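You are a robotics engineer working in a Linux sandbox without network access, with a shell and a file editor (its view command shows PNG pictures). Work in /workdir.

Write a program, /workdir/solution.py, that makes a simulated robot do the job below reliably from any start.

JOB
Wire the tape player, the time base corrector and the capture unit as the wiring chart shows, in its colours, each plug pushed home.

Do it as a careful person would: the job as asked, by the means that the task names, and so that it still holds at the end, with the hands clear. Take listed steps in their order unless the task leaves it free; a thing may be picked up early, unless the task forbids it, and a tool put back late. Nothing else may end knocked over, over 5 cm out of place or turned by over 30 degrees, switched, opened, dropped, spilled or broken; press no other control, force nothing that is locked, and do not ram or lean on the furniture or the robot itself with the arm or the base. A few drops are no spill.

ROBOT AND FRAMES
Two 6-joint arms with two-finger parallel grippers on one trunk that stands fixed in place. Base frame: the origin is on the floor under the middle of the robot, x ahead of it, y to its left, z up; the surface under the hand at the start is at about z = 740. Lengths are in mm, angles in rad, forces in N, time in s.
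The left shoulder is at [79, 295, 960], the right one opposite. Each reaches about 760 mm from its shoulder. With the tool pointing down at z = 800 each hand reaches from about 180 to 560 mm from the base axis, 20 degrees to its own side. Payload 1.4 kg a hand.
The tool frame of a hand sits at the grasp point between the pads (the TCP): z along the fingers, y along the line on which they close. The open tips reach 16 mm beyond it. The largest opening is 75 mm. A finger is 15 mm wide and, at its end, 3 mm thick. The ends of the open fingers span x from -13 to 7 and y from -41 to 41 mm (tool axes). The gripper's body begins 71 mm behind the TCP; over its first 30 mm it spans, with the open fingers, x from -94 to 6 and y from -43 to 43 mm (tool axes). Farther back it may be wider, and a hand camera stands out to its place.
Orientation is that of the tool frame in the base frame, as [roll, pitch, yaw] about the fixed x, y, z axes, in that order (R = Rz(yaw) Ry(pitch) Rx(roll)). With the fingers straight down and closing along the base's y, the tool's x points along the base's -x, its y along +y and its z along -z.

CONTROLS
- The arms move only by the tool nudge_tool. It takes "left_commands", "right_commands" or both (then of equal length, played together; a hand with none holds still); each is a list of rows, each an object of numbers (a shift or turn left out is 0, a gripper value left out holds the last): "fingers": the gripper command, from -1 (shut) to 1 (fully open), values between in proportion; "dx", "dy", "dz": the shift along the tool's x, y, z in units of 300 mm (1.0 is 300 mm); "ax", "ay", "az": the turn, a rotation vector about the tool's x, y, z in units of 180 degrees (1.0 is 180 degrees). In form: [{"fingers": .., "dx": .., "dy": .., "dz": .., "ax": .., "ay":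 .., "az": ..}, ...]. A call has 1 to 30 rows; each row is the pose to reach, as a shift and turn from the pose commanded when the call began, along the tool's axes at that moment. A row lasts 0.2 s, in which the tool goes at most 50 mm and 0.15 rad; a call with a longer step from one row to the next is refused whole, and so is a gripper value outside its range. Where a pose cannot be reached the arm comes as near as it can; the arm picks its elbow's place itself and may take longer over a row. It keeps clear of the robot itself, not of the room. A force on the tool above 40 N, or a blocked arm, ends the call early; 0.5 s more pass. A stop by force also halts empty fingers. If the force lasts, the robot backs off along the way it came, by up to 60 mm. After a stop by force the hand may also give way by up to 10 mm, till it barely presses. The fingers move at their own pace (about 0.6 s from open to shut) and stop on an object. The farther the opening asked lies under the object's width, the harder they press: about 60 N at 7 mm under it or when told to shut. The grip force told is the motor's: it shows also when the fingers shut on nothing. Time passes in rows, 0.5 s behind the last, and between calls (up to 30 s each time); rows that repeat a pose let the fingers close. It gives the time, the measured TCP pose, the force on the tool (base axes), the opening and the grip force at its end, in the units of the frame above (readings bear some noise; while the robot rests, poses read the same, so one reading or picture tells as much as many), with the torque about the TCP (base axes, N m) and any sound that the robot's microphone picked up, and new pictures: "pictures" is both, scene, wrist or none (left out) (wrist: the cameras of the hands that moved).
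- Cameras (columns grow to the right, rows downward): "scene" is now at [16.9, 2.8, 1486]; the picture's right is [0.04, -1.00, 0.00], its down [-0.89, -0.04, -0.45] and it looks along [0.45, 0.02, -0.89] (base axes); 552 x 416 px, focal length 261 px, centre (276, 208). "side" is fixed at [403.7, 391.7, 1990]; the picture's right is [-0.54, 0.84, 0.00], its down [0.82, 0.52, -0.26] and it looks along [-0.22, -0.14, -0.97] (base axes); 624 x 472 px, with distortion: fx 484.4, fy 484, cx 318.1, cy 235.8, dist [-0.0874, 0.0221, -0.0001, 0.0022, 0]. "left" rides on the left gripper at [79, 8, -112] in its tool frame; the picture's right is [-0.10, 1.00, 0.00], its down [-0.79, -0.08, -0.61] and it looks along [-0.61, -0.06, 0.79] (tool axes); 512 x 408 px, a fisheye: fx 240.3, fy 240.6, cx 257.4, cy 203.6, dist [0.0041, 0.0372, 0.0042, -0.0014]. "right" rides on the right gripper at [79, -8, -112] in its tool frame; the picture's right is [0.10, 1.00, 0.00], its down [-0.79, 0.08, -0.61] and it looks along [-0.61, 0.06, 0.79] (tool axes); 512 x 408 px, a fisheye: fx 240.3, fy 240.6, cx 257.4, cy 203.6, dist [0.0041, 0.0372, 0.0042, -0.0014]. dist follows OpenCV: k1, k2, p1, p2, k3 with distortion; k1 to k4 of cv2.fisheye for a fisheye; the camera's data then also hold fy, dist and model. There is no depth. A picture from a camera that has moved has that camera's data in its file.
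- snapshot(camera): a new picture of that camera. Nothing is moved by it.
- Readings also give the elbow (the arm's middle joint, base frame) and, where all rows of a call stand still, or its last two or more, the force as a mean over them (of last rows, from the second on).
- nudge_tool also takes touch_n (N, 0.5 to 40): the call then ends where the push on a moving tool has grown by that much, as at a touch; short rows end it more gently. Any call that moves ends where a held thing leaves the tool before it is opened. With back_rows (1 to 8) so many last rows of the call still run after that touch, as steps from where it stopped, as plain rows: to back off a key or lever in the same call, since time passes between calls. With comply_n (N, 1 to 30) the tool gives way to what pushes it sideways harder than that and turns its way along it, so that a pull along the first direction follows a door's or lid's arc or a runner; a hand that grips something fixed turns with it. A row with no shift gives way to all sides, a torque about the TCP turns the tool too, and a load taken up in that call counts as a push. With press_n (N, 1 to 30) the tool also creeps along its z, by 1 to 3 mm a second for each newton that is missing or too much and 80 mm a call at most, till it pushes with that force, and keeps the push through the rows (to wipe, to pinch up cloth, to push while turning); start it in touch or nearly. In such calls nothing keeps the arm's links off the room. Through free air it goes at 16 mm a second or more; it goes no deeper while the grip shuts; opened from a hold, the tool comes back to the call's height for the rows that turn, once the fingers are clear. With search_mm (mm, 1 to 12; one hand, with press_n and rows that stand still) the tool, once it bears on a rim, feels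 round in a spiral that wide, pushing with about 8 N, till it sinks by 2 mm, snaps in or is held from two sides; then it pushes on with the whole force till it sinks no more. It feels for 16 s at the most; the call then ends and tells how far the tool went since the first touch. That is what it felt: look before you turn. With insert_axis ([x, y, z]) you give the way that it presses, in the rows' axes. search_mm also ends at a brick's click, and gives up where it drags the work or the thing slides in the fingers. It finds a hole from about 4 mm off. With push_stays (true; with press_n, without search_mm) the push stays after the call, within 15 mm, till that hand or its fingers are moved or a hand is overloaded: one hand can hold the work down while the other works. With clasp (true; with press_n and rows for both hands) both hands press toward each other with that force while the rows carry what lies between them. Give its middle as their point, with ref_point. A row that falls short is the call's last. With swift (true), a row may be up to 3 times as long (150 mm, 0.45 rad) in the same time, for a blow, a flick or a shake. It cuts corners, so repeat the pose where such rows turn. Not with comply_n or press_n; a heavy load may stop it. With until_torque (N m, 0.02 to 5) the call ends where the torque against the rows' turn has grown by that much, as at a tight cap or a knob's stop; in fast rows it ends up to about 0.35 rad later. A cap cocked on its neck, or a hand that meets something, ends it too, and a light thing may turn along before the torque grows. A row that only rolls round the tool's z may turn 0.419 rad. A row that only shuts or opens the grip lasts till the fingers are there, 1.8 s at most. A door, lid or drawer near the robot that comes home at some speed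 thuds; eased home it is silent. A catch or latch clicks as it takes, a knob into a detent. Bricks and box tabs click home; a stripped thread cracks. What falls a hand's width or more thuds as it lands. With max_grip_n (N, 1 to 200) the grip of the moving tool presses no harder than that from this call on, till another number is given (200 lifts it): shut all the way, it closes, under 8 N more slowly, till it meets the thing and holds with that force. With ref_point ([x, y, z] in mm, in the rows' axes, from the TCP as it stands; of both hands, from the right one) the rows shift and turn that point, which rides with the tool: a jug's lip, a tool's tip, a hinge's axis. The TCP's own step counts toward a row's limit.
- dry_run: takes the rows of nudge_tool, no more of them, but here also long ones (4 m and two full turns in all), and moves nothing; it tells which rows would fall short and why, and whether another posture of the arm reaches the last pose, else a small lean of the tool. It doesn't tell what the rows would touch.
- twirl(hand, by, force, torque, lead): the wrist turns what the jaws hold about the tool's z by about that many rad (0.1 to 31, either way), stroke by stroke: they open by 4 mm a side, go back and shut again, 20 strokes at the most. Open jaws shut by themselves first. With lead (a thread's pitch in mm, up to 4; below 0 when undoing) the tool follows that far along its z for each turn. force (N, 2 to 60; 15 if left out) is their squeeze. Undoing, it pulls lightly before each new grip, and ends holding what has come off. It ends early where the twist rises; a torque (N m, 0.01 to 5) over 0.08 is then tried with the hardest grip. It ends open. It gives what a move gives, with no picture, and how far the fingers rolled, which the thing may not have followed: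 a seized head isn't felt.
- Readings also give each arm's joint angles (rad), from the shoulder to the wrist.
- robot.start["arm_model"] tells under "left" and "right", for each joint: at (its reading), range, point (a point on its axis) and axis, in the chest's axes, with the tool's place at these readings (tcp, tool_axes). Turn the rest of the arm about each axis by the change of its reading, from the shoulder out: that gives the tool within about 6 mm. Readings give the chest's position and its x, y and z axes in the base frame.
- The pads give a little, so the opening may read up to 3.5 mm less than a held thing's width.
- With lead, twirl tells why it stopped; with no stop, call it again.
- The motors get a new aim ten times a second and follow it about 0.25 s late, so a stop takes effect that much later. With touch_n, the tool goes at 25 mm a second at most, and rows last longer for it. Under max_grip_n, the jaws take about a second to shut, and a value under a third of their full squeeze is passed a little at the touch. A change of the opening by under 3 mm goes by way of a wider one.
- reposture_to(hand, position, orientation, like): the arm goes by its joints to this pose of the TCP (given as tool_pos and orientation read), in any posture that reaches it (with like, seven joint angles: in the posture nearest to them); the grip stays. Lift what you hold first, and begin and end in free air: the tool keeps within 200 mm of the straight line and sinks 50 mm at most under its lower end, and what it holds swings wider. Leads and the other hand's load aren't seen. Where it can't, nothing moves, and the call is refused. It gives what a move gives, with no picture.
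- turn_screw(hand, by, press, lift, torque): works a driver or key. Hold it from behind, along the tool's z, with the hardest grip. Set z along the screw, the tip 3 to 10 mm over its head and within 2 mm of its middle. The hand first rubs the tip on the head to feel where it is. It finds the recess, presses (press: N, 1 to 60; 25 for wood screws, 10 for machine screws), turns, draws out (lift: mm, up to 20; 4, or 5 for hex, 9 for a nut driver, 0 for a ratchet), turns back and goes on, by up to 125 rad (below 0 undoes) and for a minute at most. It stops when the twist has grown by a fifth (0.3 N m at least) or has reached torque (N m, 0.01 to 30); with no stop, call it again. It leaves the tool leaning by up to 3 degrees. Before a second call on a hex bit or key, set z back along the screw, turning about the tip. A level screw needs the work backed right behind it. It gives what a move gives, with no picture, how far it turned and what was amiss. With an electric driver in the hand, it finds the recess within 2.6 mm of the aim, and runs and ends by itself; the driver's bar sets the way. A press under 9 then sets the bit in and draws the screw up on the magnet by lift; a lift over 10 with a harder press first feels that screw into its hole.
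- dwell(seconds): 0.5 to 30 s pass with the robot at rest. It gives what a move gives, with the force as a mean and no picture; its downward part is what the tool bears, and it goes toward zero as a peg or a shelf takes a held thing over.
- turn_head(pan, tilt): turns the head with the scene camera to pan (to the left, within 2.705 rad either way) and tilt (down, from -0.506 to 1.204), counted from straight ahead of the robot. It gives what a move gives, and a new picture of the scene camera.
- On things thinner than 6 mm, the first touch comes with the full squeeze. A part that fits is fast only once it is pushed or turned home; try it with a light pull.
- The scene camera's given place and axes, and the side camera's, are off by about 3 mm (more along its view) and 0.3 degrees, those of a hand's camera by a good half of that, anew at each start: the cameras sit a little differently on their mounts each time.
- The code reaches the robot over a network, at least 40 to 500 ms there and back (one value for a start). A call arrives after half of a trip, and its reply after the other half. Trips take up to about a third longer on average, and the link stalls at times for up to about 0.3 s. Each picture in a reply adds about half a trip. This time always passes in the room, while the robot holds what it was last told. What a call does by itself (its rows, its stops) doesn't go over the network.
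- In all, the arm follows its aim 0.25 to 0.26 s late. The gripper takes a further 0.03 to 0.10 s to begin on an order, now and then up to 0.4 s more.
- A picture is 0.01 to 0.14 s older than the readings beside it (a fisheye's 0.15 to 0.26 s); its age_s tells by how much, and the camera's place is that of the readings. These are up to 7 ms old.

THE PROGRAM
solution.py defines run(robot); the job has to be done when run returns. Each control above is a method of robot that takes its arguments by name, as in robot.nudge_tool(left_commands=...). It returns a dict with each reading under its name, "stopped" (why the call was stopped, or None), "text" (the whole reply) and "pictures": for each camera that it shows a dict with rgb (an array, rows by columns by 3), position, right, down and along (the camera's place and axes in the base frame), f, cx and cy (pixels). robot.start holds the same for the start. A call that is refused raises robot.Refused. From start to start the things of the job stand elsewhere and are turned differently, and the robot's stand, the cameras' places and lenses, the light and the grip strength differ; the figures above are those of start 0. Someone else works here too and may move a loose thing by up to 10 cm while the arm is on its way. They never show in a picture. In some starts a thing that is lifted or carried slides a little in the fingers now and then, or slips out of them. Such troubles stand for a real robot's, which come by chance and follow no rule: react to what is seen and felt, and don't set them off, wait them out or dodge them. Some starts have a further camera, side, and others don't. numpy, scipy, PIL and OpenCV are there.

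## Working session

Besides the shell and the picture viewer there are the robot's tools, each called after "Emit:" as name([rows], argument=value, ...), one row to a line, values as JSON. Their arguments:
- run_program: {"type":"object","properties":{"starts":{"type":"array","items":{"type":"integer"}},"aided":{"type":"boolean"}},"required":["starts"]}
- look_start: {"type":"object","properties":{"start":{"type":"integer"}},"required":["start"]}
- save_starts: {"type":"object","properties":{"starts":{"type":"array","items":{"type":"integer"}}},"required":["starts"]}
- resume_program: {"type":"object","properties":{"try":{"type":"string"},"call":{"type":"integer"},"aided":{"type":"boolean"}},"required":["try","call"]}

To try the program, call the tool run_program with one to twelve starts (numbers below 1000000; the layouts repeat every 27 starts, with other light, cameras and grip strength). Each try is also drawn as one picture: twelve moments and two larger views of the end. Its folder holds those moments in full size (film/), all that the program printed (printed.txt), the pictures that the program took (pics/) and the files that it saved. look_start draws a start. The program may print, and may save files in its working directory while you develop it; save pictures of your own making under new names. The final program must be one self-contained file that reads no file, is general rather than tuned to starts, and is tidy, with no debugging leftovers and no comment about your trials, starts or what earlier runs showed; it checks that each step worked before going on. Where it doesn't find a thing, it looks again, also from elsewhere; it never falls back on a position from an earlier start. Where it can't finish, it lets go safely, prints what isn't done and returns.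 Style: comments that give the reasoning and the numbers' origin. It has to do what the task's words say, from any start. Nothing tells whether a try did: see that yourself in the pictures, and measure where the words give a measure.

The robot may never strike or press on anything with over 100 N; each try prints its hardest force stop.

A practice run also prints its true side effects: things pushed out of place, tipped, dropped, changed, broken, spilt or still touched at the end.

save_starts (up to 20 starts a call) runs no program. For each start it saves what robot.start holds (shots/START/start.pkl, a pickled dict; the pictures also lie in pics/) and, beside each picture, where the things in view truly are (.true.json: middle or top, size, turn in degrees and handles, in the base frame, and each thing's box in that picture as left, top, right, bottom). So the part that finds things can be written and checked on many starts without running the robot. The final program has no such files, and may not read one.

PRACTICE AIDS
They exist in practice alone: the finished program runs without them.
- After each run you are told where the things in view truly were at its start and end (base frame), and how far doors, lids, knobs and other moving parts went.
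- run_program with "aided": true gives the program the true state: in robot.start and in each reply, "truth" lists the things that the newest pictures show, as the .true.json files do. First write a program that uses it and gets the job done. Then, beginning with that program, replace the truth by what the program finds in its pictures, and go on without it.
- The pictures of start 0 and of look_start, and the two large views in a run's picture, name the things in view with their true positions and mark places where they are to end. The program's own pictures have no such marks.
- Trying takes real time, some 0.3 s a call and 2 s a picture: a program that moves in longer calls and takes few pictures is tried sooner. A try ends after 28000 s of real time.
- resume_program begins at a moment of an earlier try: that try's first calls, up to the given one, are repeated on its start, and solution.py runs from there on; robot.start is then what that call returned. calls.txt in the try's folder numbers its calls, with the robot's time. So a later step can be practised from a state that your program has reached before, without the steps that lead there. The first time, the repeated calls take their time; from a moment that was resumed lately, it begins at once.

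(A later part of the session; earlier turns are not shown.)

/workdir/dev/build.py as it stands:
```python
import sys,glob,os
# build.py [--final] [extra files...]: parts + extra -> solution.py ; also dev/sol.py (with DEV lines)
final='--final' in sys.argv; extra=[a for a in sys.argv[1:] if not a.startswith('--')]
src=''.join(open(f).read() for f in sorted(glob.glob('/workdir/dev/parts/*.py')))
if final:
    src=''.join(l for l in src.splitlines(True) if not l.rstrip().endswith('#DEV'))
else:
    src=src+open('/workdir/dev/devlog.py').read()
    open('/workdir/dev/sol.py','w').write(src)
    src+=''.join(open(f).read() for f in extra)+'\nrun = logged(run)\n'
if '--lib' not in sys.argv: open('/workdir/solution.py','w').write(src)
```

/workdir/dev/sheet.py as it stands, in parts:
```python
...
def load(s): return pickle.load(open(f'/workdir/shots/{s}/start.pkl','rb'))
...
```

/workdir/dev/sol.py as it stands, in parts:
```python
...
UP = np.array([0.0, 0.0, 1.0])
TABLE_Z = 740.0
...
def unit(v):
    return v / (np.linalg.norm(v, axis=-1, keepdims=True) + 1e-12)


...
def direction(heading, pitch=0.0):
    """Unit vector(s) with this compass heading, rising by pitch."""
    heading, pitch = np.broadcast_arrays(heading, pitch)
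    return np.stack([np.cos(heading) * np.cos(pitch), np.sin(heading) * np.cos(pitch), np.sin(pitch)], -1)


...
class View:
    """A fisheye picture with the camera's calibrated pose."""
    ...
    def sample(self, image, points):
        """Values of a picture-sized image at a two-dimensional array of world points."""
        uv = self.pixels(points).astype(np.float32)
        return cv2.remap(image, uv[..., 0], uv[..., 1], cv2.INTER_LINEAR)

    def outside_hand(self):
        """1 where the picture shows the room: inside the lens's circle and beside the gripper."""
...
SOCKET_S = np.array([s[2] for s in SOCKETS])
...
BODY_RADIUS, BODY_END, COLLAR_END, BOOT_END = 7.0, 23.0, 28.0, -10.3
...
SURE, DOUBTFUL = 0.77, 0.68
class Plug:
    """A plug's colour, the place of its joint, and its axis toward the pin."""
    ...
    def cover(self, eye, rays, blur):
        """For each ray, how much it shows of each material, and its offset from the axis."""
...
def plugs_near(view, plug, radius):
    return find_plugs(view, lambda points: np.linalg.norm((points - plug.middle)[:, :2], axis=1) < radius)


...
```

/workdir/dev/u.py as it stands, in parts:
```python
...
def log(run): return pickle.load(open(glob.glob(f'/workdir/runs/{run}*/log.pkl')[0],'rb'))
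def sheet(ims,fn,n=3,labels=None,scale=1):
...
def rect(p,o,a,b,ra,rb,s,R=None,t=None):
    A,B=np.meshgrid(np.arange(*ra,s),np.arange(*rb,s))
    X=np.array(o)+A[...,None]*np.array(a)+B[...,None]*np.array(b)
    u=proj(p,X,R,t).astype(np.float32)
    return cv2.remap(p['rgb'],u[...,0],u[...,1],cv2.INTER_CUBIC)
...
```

View /workdir/dev/v/fp.png

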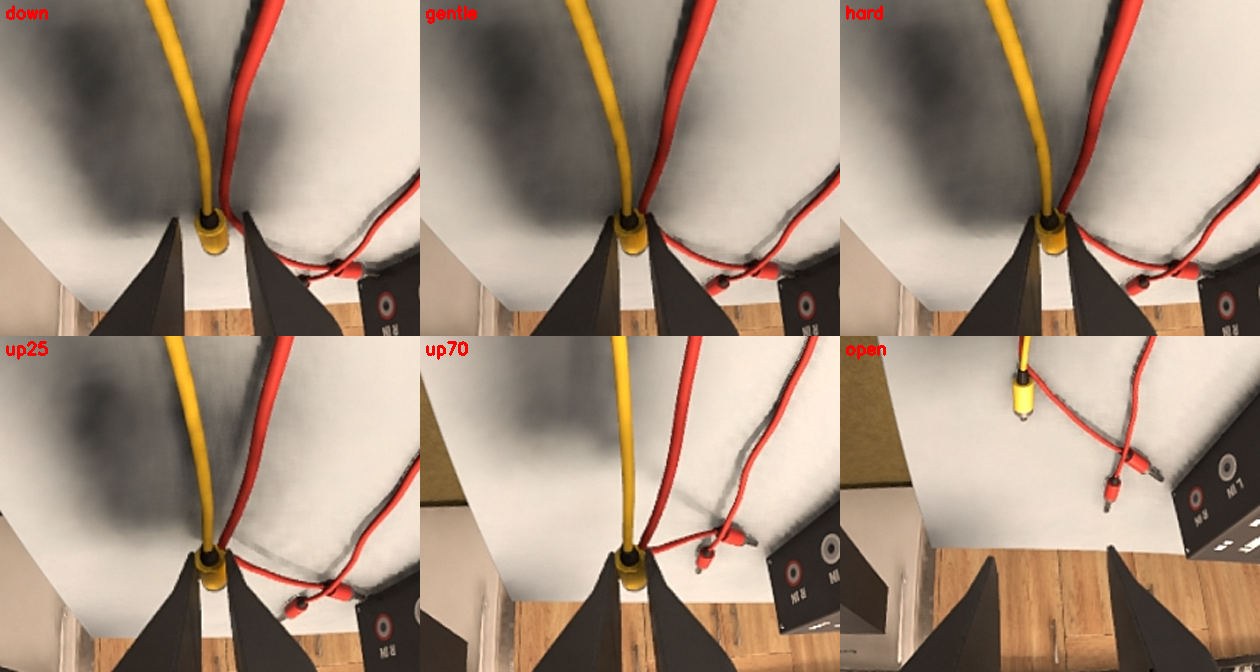

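```bash
cd /workdir/dev
python build.py --lib; cat > ex2.py <<'EOF'
from u import *
import re,sol
out=[]
for f in sorted(glob.glob('/workdir/runs/01[89]_*/log.pkl')+glob.glob('/workdir/runs/02[01]_*/log.pkl')):
    L=pickle.load(open(f,'rb')); cur=None; last=None
    for l in L['notes']:
        t=l.split('] ',1)[1]
        if t.startswith('PLAN'):
            m=re.search(r'(left|right) \[(.*?)\] (\S+) ',t); cur=dict(run=f.split('/')[3],call=l[1:].split()[0],along=float(m.group(3)),ang=list(map(float,m.group(2).split())),w=[],hoist='HOIST' in t)
        elif t.startswith('look'): last=int(t.split(' V')[-1])
        elif t.startswith('hover') and cur:
            m=re.search(r'<(\w+) \[\s*(\S+)\s+(\S+)\s+(\S+)\s*\] h(\S+) p(\S+) s',t); g=m.groups()
            cur['plug']=(g[0],list(map(float,g[1:4])),sol.direction(np.radians(float(g[4])),np.radians(float(g[5])))); cur['view']=L['views'][last]; out.append(cur)
        elif t.startswith('grip') and cur and 'plug' in cur and len(cur['w'])<2: cur['w'].append(float(t.split()[1]))
        elif t.startswith('PICK FAILED') and cur: cur['fail']=t.split()[-1]
    del L
print(len(out)); pickle.dump(out,open('picks.pkl','wb'))
EOF
python ex2.py; ls -la picks.pkl
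```

```text
498
-rw-r--r-- 1 agent agent 312753748 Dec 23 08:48 picks.pkl
```

```bash
cd /workdir/dev; cat > cb.py <<'EOF'
from u import *
import sol,sys
from sol import *
P=pickle.load(open('picks.pkl','rb'))
def mkview(d):
    v=View.__new__(View); v.__dict__.update(d); v.free=v.outside_hand(); v.smooth=np.dstack([cv2.GaussianBlur(v.rgb.astype(np.float32),(0,0),0.6),v.free]); return v
def cables(view,plug,others):
    along,across=np.meshgrid(np.arange(-40,71.),np.arange(-40,41.))
    flat=direction(plug.heading)
    places=np.r_[plug.joint[:2],TABLE_Z+2]+along[...,None]*flat+across[...,None]*np.cross(UP,flat)
    top=view.sample(view.rgb,places)
    ratio=np.log((top+10.)/(cv2.medianBlur(top,25)+10.))
    m=(ratio[...,0]-ratio[...,2]>0.3)|(ratio.min(2)>0.1)
    rays=unit(places-view.eye).reshape(-1,3)
    own=sum(p.cover(view.eye,rays,1e-3)[0].sum(0) for p in [plug]+others).reshape(m.shape)>0.5
    own=cv2.dilate(own.astype(np.uint8),np.ones((5,5)))>0
    own|=(along<BOOT_END)&(np.abs(across)<5+0.3*(BOOT_END-along))
    m=cv2.morphologyEx((m&~own&(view.sample(view.free,places)>.9)).astype(np.uint8),cv2.MORPH_OPEN,np.ones((2,2)))>0
    return top,m,along,across
out=[]
for i,c in enumerate(P):
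    v=mkview(c['view']); pl=Plug(*c['plug'])
    others=[o for o in plugs_near(v,pl,55) if o.score>DOUBTFUL and np.linalg.norm(o.middle-pl.middle)>10]
    top,m,al,ac=cables(v,pl,others)
    gap=lambda a:np.sort(np.r_[np.abs(ac[m&(np.abs(al-a)<=8)]),[40]*4])[3]
    out.append(dict(i=i,top=top,m=m,gap=gap(c['along']),gaps=[gap(a) for a in (7.5,11.5,-12,44 if pl.length>44 else 22)],**{k:c.get(k) for k in ('run','call','along','w','fail','hoist')},colour=pl.colour))
pickle.dump(out,open('cb.pkl','wb'))
EOF
cat > cb2.py <<'EOF'
from u import *
import sys
O=pickle.load(open('cb.pkl','rb')); g=np.array([o['gap'] for o in O]); print(np.histogram(g,[0,8,10,12,14,16,18,20,25,41])[0])
S=sorted(O,key=lambda o:o['gap'])[int(sys.argv[1]):int(sys.argv[2])]; ims=[];lab=[]
for o in S:
    im=cv2.resize(o['top'],None,fx=2,fy=2,interpolation=cv2.INTER_CUBIC); M=cv2.resize(o['m'].astype(np.uint8),None,fx=2,fy=2,interpolation=0)
    e=(cv2.dilate(M,np.ones((3,3)))-M)>0; im[e]=(0,90,255); x=int((o['along']+40)*2)
    for s in (-1,1): cv2.rectangle(im,(x-14,81+s*28),(x+14,81+s*34),(0,255,0),1)
    cv2.putText(im,f"{o['run'][1:3]}_{o['run'][9:]} c{o['call']} g{o['gap']:.0f} w{o['w'][0] if o['w'] else 0} {o['fail'] or ''}",(2,12),0,.42,(0,0,0),1); ims.append(im)
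sheet(ims,'fp.png',8)
EOF
time python cb.py; python cb2.py 0 56
```

```text
[  5  27  26  21   6   7   5  11 390]
real	1m12.215s
user	1m13.210s
sys	0m1.257s
```

View /workdir/dev/v/fp.png

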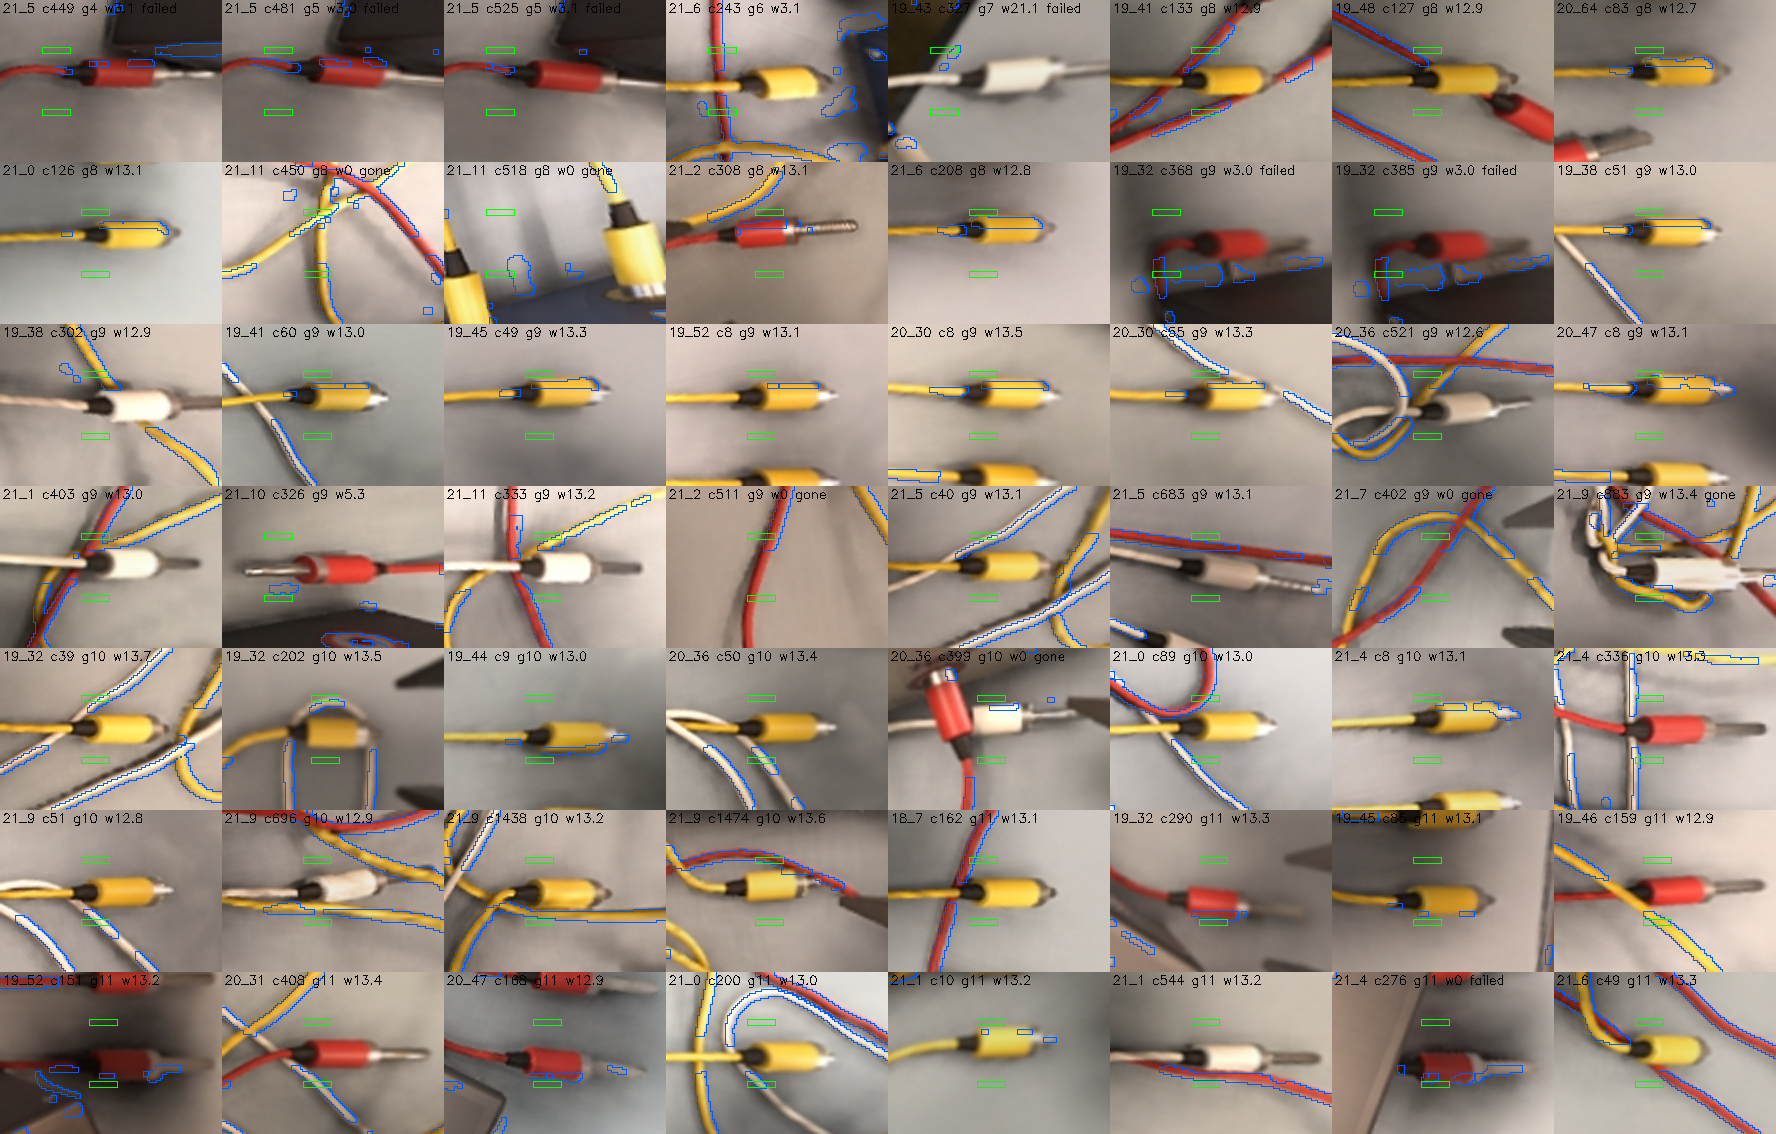

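```bash
cd /workdir/dev; python - <<'EOF'
import pickle
O=pickle.load(open('cb.pkl','rb'))
for o in O:
    if o['along'] not in (7.5,11.5) or (o['w'] and not 12.4<o['w'][0]<13.75) or o['fail']=='failed': print(o['run'][1:3]+'_'+o['run'][9:],o['call'],o['colour'][0],o['along'],o['w'],o['fail'] or '',end=' | ')
EOF
echo; ./t.sh 019_start32; ./t.sh 019_start43; ./t.sh 020_start36
```

```text
18_23 84 y 11.5 [25.5] failed | 18_23 100 y -12.0 [19.1] failed | 18_23 116 y 22.0 [13.1, 12.4]  | 18_23 395 w 7.5 [23.9] failed | 18_23 415 w -12.0 [26.8] failed | 19_28 336 w 44.0 [5.5, 4.7]  | 19_32 140 y 22.0 [12.9, 12.5]  | 19_32 263 r 11.5 [0.3] failed | 19_32 368 r -12.0 [3.0, 0.7] failed | 19_32 385 r -12.0 [3.0, 1.1] failed | 19_38 296 w 44.0 [] gone | 19_43 306 w 11.5 [17.4] failed | 19_43 327 w -12.0 [21.1] failed | 19_43 343 w 44.0 [5.5, 5.0]  | 20_31 360 r 11.5 [] failed | 20_36 407 w 44.0 [] gone | 21_10 268 r 11.5 [0.0] failed | 21_10 326 r -12.0 [5.3, 5.1]  | 21_11 415 w -12.0 [] gone | 21_11 485 w -12.0 [] failed | 21_11 518 w -12.0 [] gone | 21_2 435 w -12.0 [] gone | 21_2 462 w -12.0 [] gone | 21_3 298 r 11.5 [15.8] failed | 21_3 323 r -12.0 [6.7, 6.7]  | 21_4 276 r 11.5 [] failed | 21_5 149 y 22.0 [12.1, 0.0] failed | 21_5 170 y 22.0 [13.4, 12.7]  | 21_5 449 r -12.0 [3.1, 1.0] failed | 21_5 481 r -12.0 [3.0, 0.9] failed | 21_5 509 r 44.0 [] gone | 21_5 525 r -12.0 [3.1, 1.4] failed | 21_6 243 y -12.0 [3.1, 1.6]  | 21_7 474 w -12.0 [] gone | 21_7 509 w -12.0 [] gone | 21_9 133 y 11.5 [15.3, 12.7]  | 21_9 159 y 7.5 [15.5] failed | 21_9 176 y -12.0 [11.5, 2.8]  | 21_9 515 w 7.5 [15.1, 11.6]  | 
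019_start32 
[8] 5y s3,39 h61 q0.89 L^ (0,35,-10)@12>302,27,h-65
[39] 5y s294,121 h-60 q0.92 L x0 x0 home |3y ok
[140] 4y s509,171 h-126 q0.94 R^ (20,-8,-18)@22>326,-178,h64 |4y ok
[202] 6y s436,155 h-4 q0.88 R (0,-8,0)@12>327,-101,h-65 |6y ok
[263] 1r s613,-6 h-131 q0.90 R^ (25,15,0)@12>328,124,h35 w0 failed
[290] 1r s584,26 h-122 q0.89 R^ (12,-8,0)@12>302,-1,h-0
[327] 1r s308,109 h41 q0.83 L POP, POP@341 home
[368] 8r s596,-36 h10 q0.88 R (0,35,18)@-12>302,-226,h-65 w3 w1 failed
[385] 8r s597,-36 h11 q0.89 R (0,35,18)@-12>302,-226,h-65 w3 w1 failed
[402] 8r s599,-36 h11 q0.88 R (0,35,18)@12>302,-226,h-65
[426] 8r s551,140 h-91 q0.93 L x-3 x-3 x-20 partly PUSHED 8 9.91 home |7w^ ok |0w ok |6y^ ok |4y ok
019_start43 
[8] 5y s-36,96 h71 q0.93 L^ x-6 home |3y ok |4y^ ok |6y ok
[187] 1r s458,62 h-20 q0.87 R^ (0,35,10)@12>431,151,h35 |1r ok |8r ok
[306] 7w s9,238 h-27 q0.94 L^ (-25,35,0)@12>431,-150,h-35 FORCE40@320 w17 failed
[327] 7w s10,236 h-34 q0.95 L^ (-25,35,0)@-12>431,-150,h-35 w21 failed
[343] 7w s7,234 h-26 q0.96 L^ (0,35,0)@44>406,-150,h-35 w6 w5
[378] 7w s372,129 h-45 q0.89 R x-22 partly PUSHED 7 9.50 home |0w ok
020_start36  |5y^ ok |3y ok
[96] 4y s679,71 h-125 q0.90 R^ (12,15,0)@12>379,-3,h65 |4y ok
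[166] 6y s537,95 h-104 q0.92 R (180,15,0)@12>379,-102,h-65
[194] 6y s482,152 h-105 q0.93 L x-6 home
[270] 1r s486,71 h-88 q0.87 R^ (20,35,10)@12>381,198,h65 |1r ok |8r ok
[399] 7w s23,23 h110 q0.86 L^ (0,-8,-18)@12>380,24,h-65 gone
[407] 7w s23,22 h102 q0.83 L^ (-20,35,-18)@44>405,-152,h-65 gone
[415] 7w s37,203 h148 q0.94 L^ (-25,-8,0)@12>381,124,h-0
[447] 7w s249,143 h3 q0.93 R x-27 partly PUSHED 7 10.32 home
[521] 0w s164,157 h58 q0.83 L x-1 x-1 home
```

```bash
cd /workdir/dev; cat > fs.py <<'EOF'
# fs.py RUN.. : top-down survey pictures of final-build runs (nominal camera pose)
from u import *
import sys,re,sol
rows=pickle.load(open('rows27.pkl','rb')); ims=[];lab=[]
for r in sys.argv[1:]:
    X,Y,_=rows[int(re.search(r'start(\d+)',r).group(1))%27]
    fs=sorted((f for f in glob.glob(f'/workdir/runs/{r}/pics/*.png') if '/000_' not in f),key=lambda f:int(os.path.basename(f).split('_')[0]))
    ts=[l.split()[:2] for l in open(f'/workdir/runs/{r}/calls.txt') if 'snapshot' in l]
    for k,f in enumerate(fs):
        p=json.load(open(f[:-4]+'.json')); p=p.get('camera',p)
        if k<2 or p['position'][2]<995 or abs(p['right'][0])>.25: continue
        p['rgb']=cv2.imread(f)[:,:,::-1].copy(); p['position']=np.array(p['position'])
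        ims.append(rect(p,[X,Y+270,742],[0,-1,0],[-1,0,0],(-160,760),(-60,300),2.6)); lab.append(f'{r[9:]} #{k+1} {ts[k][1]}s')
sheet(ims,'fp.png',5,lab)
EOF
head -c 600 ../runs/022_start1004/pics/005_right.json; python fs.py 022_start1004 022_start1007 022_start1008
```

```text
head: cannot open '../runs/022_start1004/pics/005_right.json' for reading: No such file or directory
```

View /workdir/dev/v/fp.png

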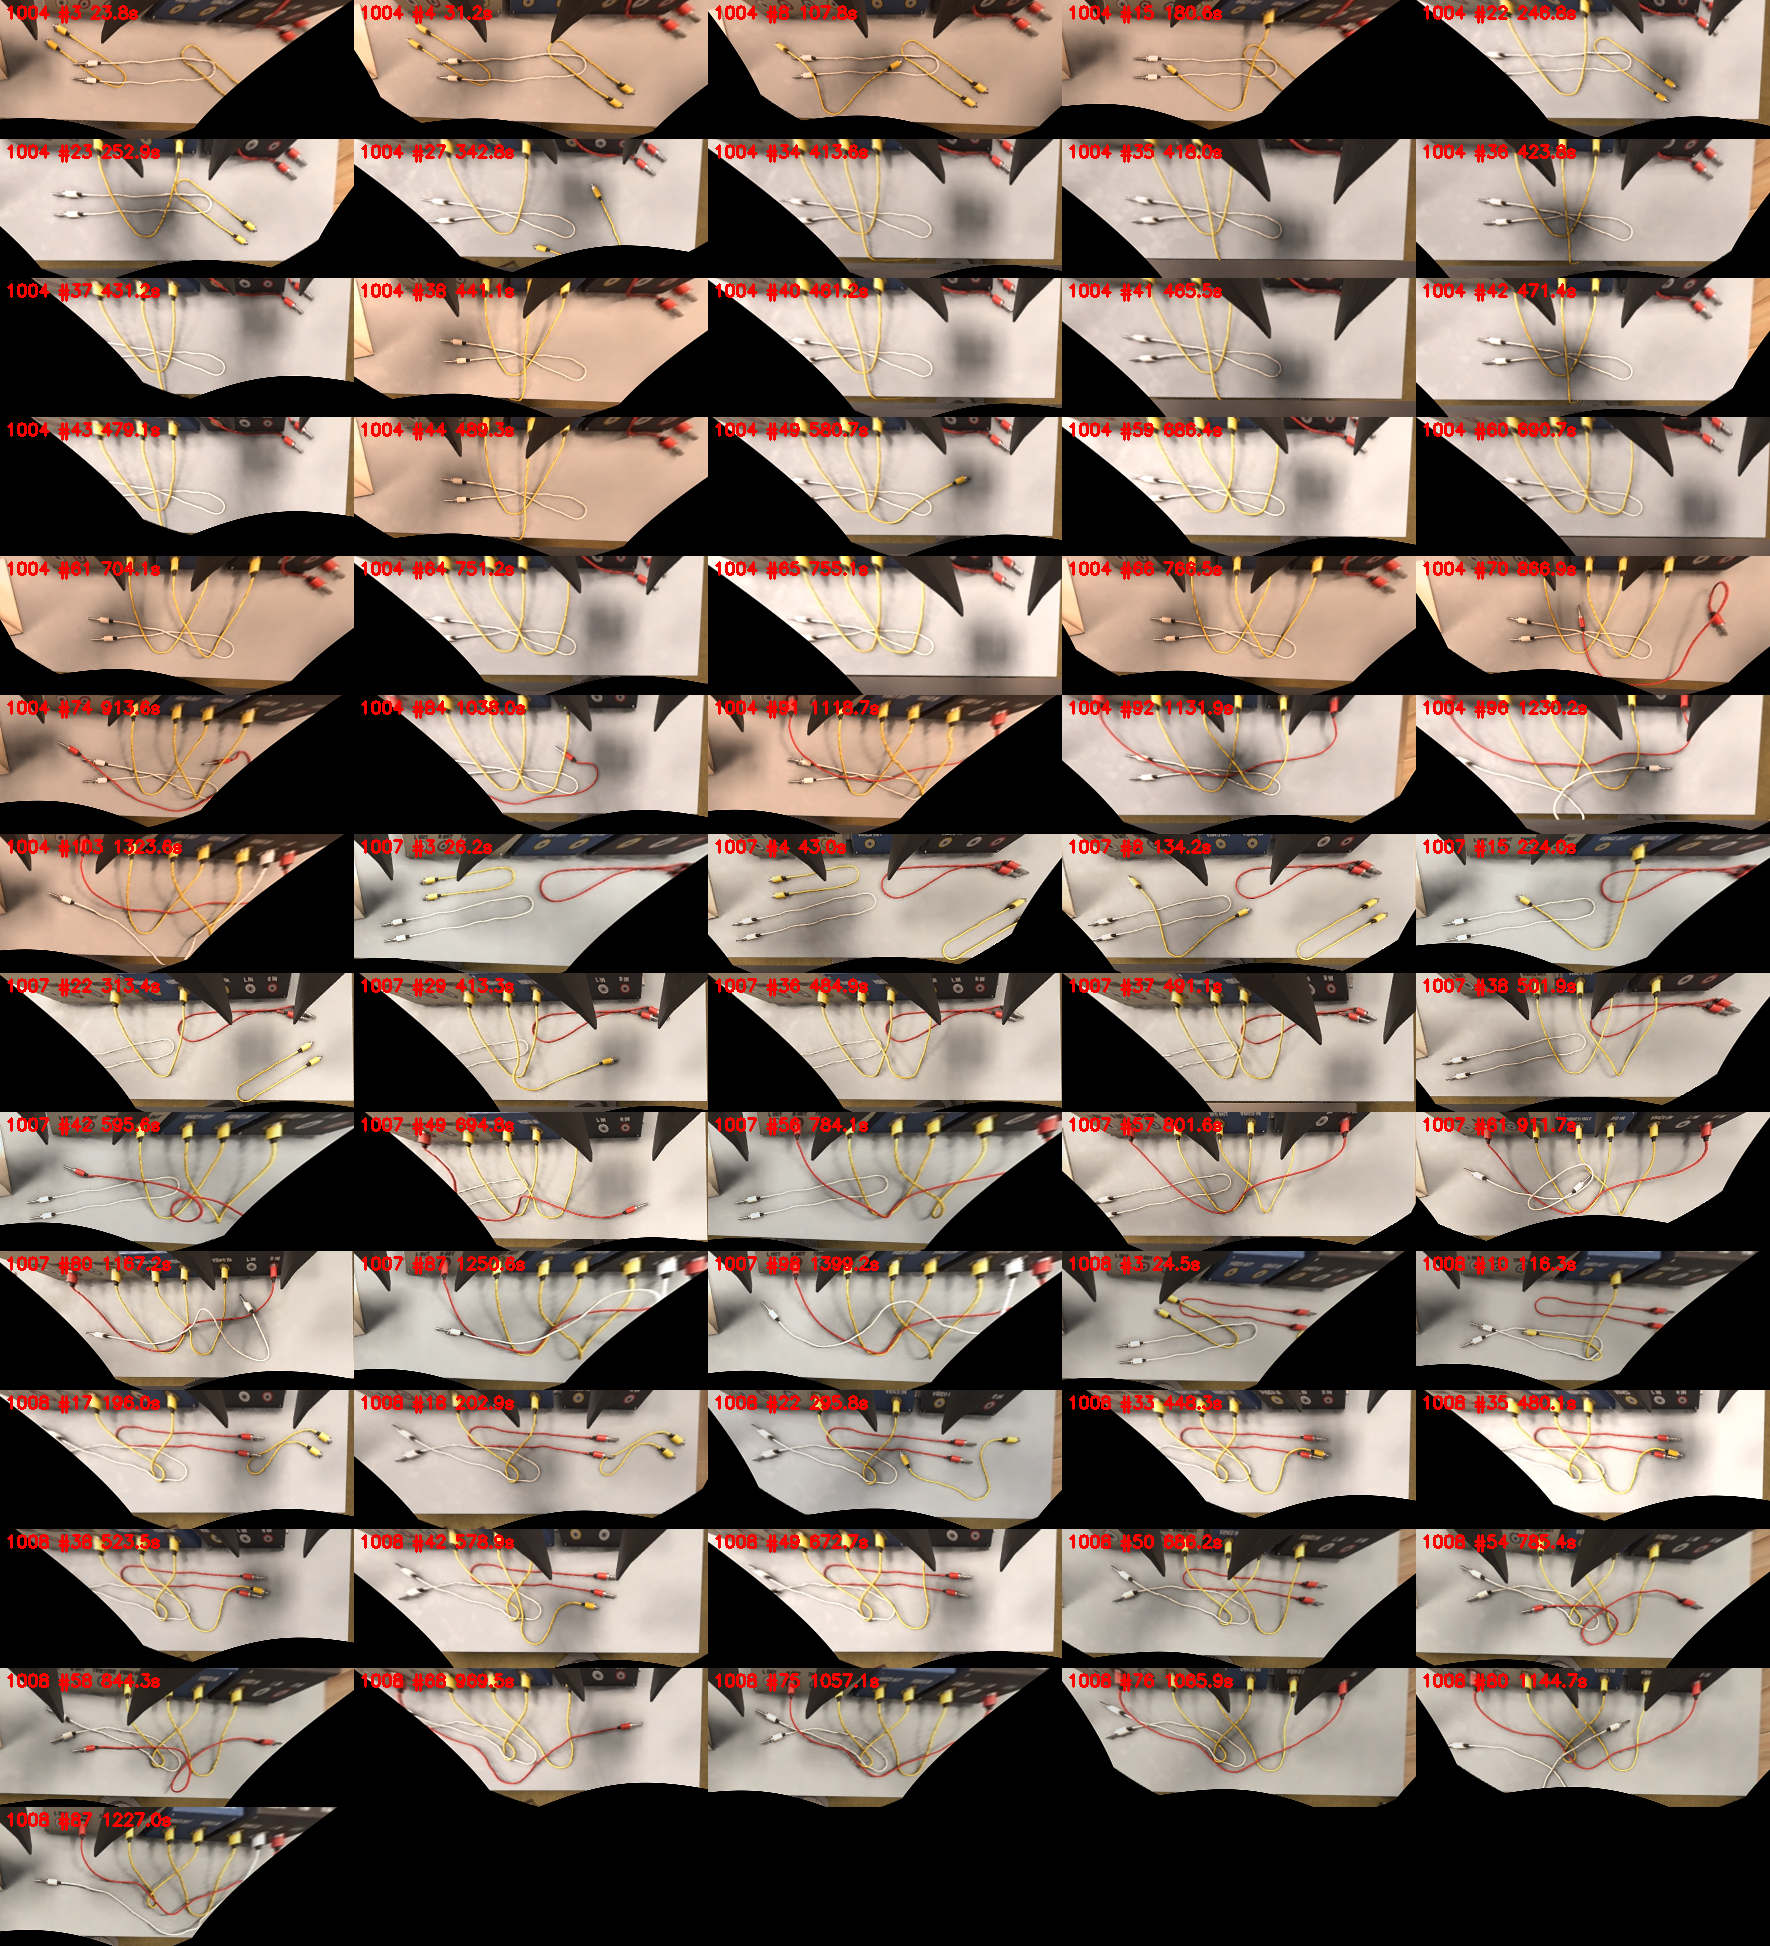

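```bash
cd /workdir/dev
cat > sl.py <<'EOF'
import re,glob,pickle,sys
from u import *
import sol
rows=pickle.load(open('rows27.pkl','rb'))
fs=sum([glob.glob(f'/workdir/runs/{r}_*/notes.txt') for r in sys.argv[1:]],[])
o=[]
for f in sorted(fs,key=lambda f:int(re.search(r'start(\d+)',f).group(1))%27):
    n=int(re.search(r'start(\d+)',f).group(1)); X,Y,_=rows[n%27]; done=set()
    for l in open(f):
        if '] PLAN' in l and l.count('<')>1 and 'HOIST' in l:
            t=l.split('] ',1)[1]; v=[float(x) for x in re.findall(r'-?\d+\.?\d*',t)]; k=int(v[0]); col=re.search('<(.)',t).group(1)
            s,out=270-(v[14]-Y),X-v[13]; L=460 if col=='y' else 712; side=1 if k in (5,6,7,8) else -1
            land=sol.SOCKET_S[k]-side*.75*L; frac=(s-land)*side/L
            o.append((frac,f"{n%27}/{n} {k}{col} from({v[7]:.0f},{v[8]:.0f}) g({v[9]:.0f},{v[10]:.0f}) spot({s:.0f},{out:.0f},h{v[16]:.0f}) X{X:.0f} {frac:.2f}"))
print(len(o)); print('\n'.join(x for _,x in sorted(o)[:30]))
EOF
python sl.py 019 020
```

```text
57
17/44 7w from(3,176) g(-25,-8) spot(16,130,h-65) X433 0.09
14/41 7w from(11,172) g(-25,15) spot(27,103,h34) X485 0.10
17/44 7w from(-84,157) g(0,-8) spot(66,155,h-65) X433 0.16
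17/44 7w from(-85,158) g(20,-8) spot(66,155,h-65) X433 0.16
5/32 4y from(509,171) g(20,-8) spot(494,105,h64) X431 0.24
26/53 4y from(505,169) g(0,-8) spot(467,133,h65) X537 0.30
1/28 5y from(39,53) g(0,-8) spot(122,108,h-65) X535 0.30
22/49 7w from(81,235) g(0,-8) spot(214,131,h-35) X485 0.36
8/35 7w from(-42,208) g(-25,15) spot(217,85,h-35) X433 0.37
5/32 1r from(584,26) g(12,-8) spot(316,129,h-0) X431 0.38
19/46 7w from(60,172) g(-25,15) spot(236,105,h-35) X536 0.40
18/45 7w from(26,211) g(-25,15) spot(243,105,h-1) X485 0.41
9/36 7w from(37,203) g(-25,-8) spot(245,155,h-0) X536 0.41
2/29 7w from(14,224) g(0,-8) spot(246,128,h-65) X481 0.41
20/47 1r from(624,22) g(12,15) spot(245,130,h35) X483 0.48
4/31 1r from(627,16) g(0,15) spot(242,108,h65) X535 0.48
4/31 1r from(628,-24) g(12,15) spot(242,108,h35) X535 0.48
10/64 1r from(555,70) g(25,15) spot(240,133,h35) X487 0.48
9/36 4y from(679,71) g(12,15) spot(371,156,h65) X536 0.50
1/28 7w from(146,49) g(0,15) spot(323,157,h-0) X535 0.52
9/36 7w from(23,23) g(0,-8) spot(345,155,h-65) X536 0.55
1/28 4y from(625,163) g(0,15) spot(349,158,h65) X535 0.55
5/32 1r from(613,-6) g(25,15) spot(191,104,h35) X431 0.55
21/48 7w from(-58,183) g(-25,35) spot(366,130,h-35) X534 0.58
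9/36 1r from(486,71) g(20,35) spot(170,155,h65) X536 0.58
16/43 7w from(9,238) g(-25,35) spot(370,106,h-35) X538 0.58
16/43 7w from(10,236) g(-25,35) spot(370,106,h-35) X538 0.58
16/43 7w from(7,234) g(0,35) spot(370,131,h-35) X538 0.58
26/53 1r from(557,67) g(12,15) spot(168,157,h65) X537 0.59
24/51 7w from(-77,190) g(0,35) spot(373,127,h-0) X533 0.59
```

```bash
cd /workdir/dev; ls; ls parts; wc -l parts/*
```

```text
a1.py
a10.py
a11.py
a2.py
a3.py
a4.py
a5.py
a6.py
a7.py
a8.py
a9.py
b.sh
ba0.pkl
ba0.py
ba1.pkl
ba1.py
ba2.pkl
ba2.py
base0.py
build.py
c1.py
cb.pkl
cb.py
cb2.py
devlog.py
em.py
em2.py
ex.py
ex2.py
final022.py
fp.py
fs.py
g1.py
g2.py
h1.py
h2.py
ie.py
ins.pkl
ins.py
k1.py
k2.py
lag.py
lib0.py
mkres.py
nm.py
p1.py
p2.pkl
p2.py
parts
parts016
parts017
parts019
parts020
parts021
pg.py
picks.pkl
picks016.pkl
r1.py
r2.py
r3.py
r4.py
rows.pkl
rows27.pkl
s.sh
sc.py
sheet.py
sl.py
sol.py
sq.sh
t.sh
t1.py
t2.py
t3.py
td.py
td2.py
u.py
v
vis0.py
vw.py
x1.py
x2.py
x3.py
x4.py
x5.py
x6.py
x7.py
x8.py
xbase.py
xfault.py
xgrab.py
xmodel.py
y1.py
y2.py
ys.py
z1.py
z2.py
10_arm.py
20_view.py
30_row.py
40_plug.py
45_room.py
50_rig.py
60_hands.py
70_job.py
  183 parts/10_arm.py
   87 parts/20_view.py
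  235 parts/30_row.py
  229 parts/40_plug.py
  203 parts/45_room.py
  174 parts/50_rig.py
  367 parts/60_hands.py
  334 parts/70_job.py
 1812 total
```

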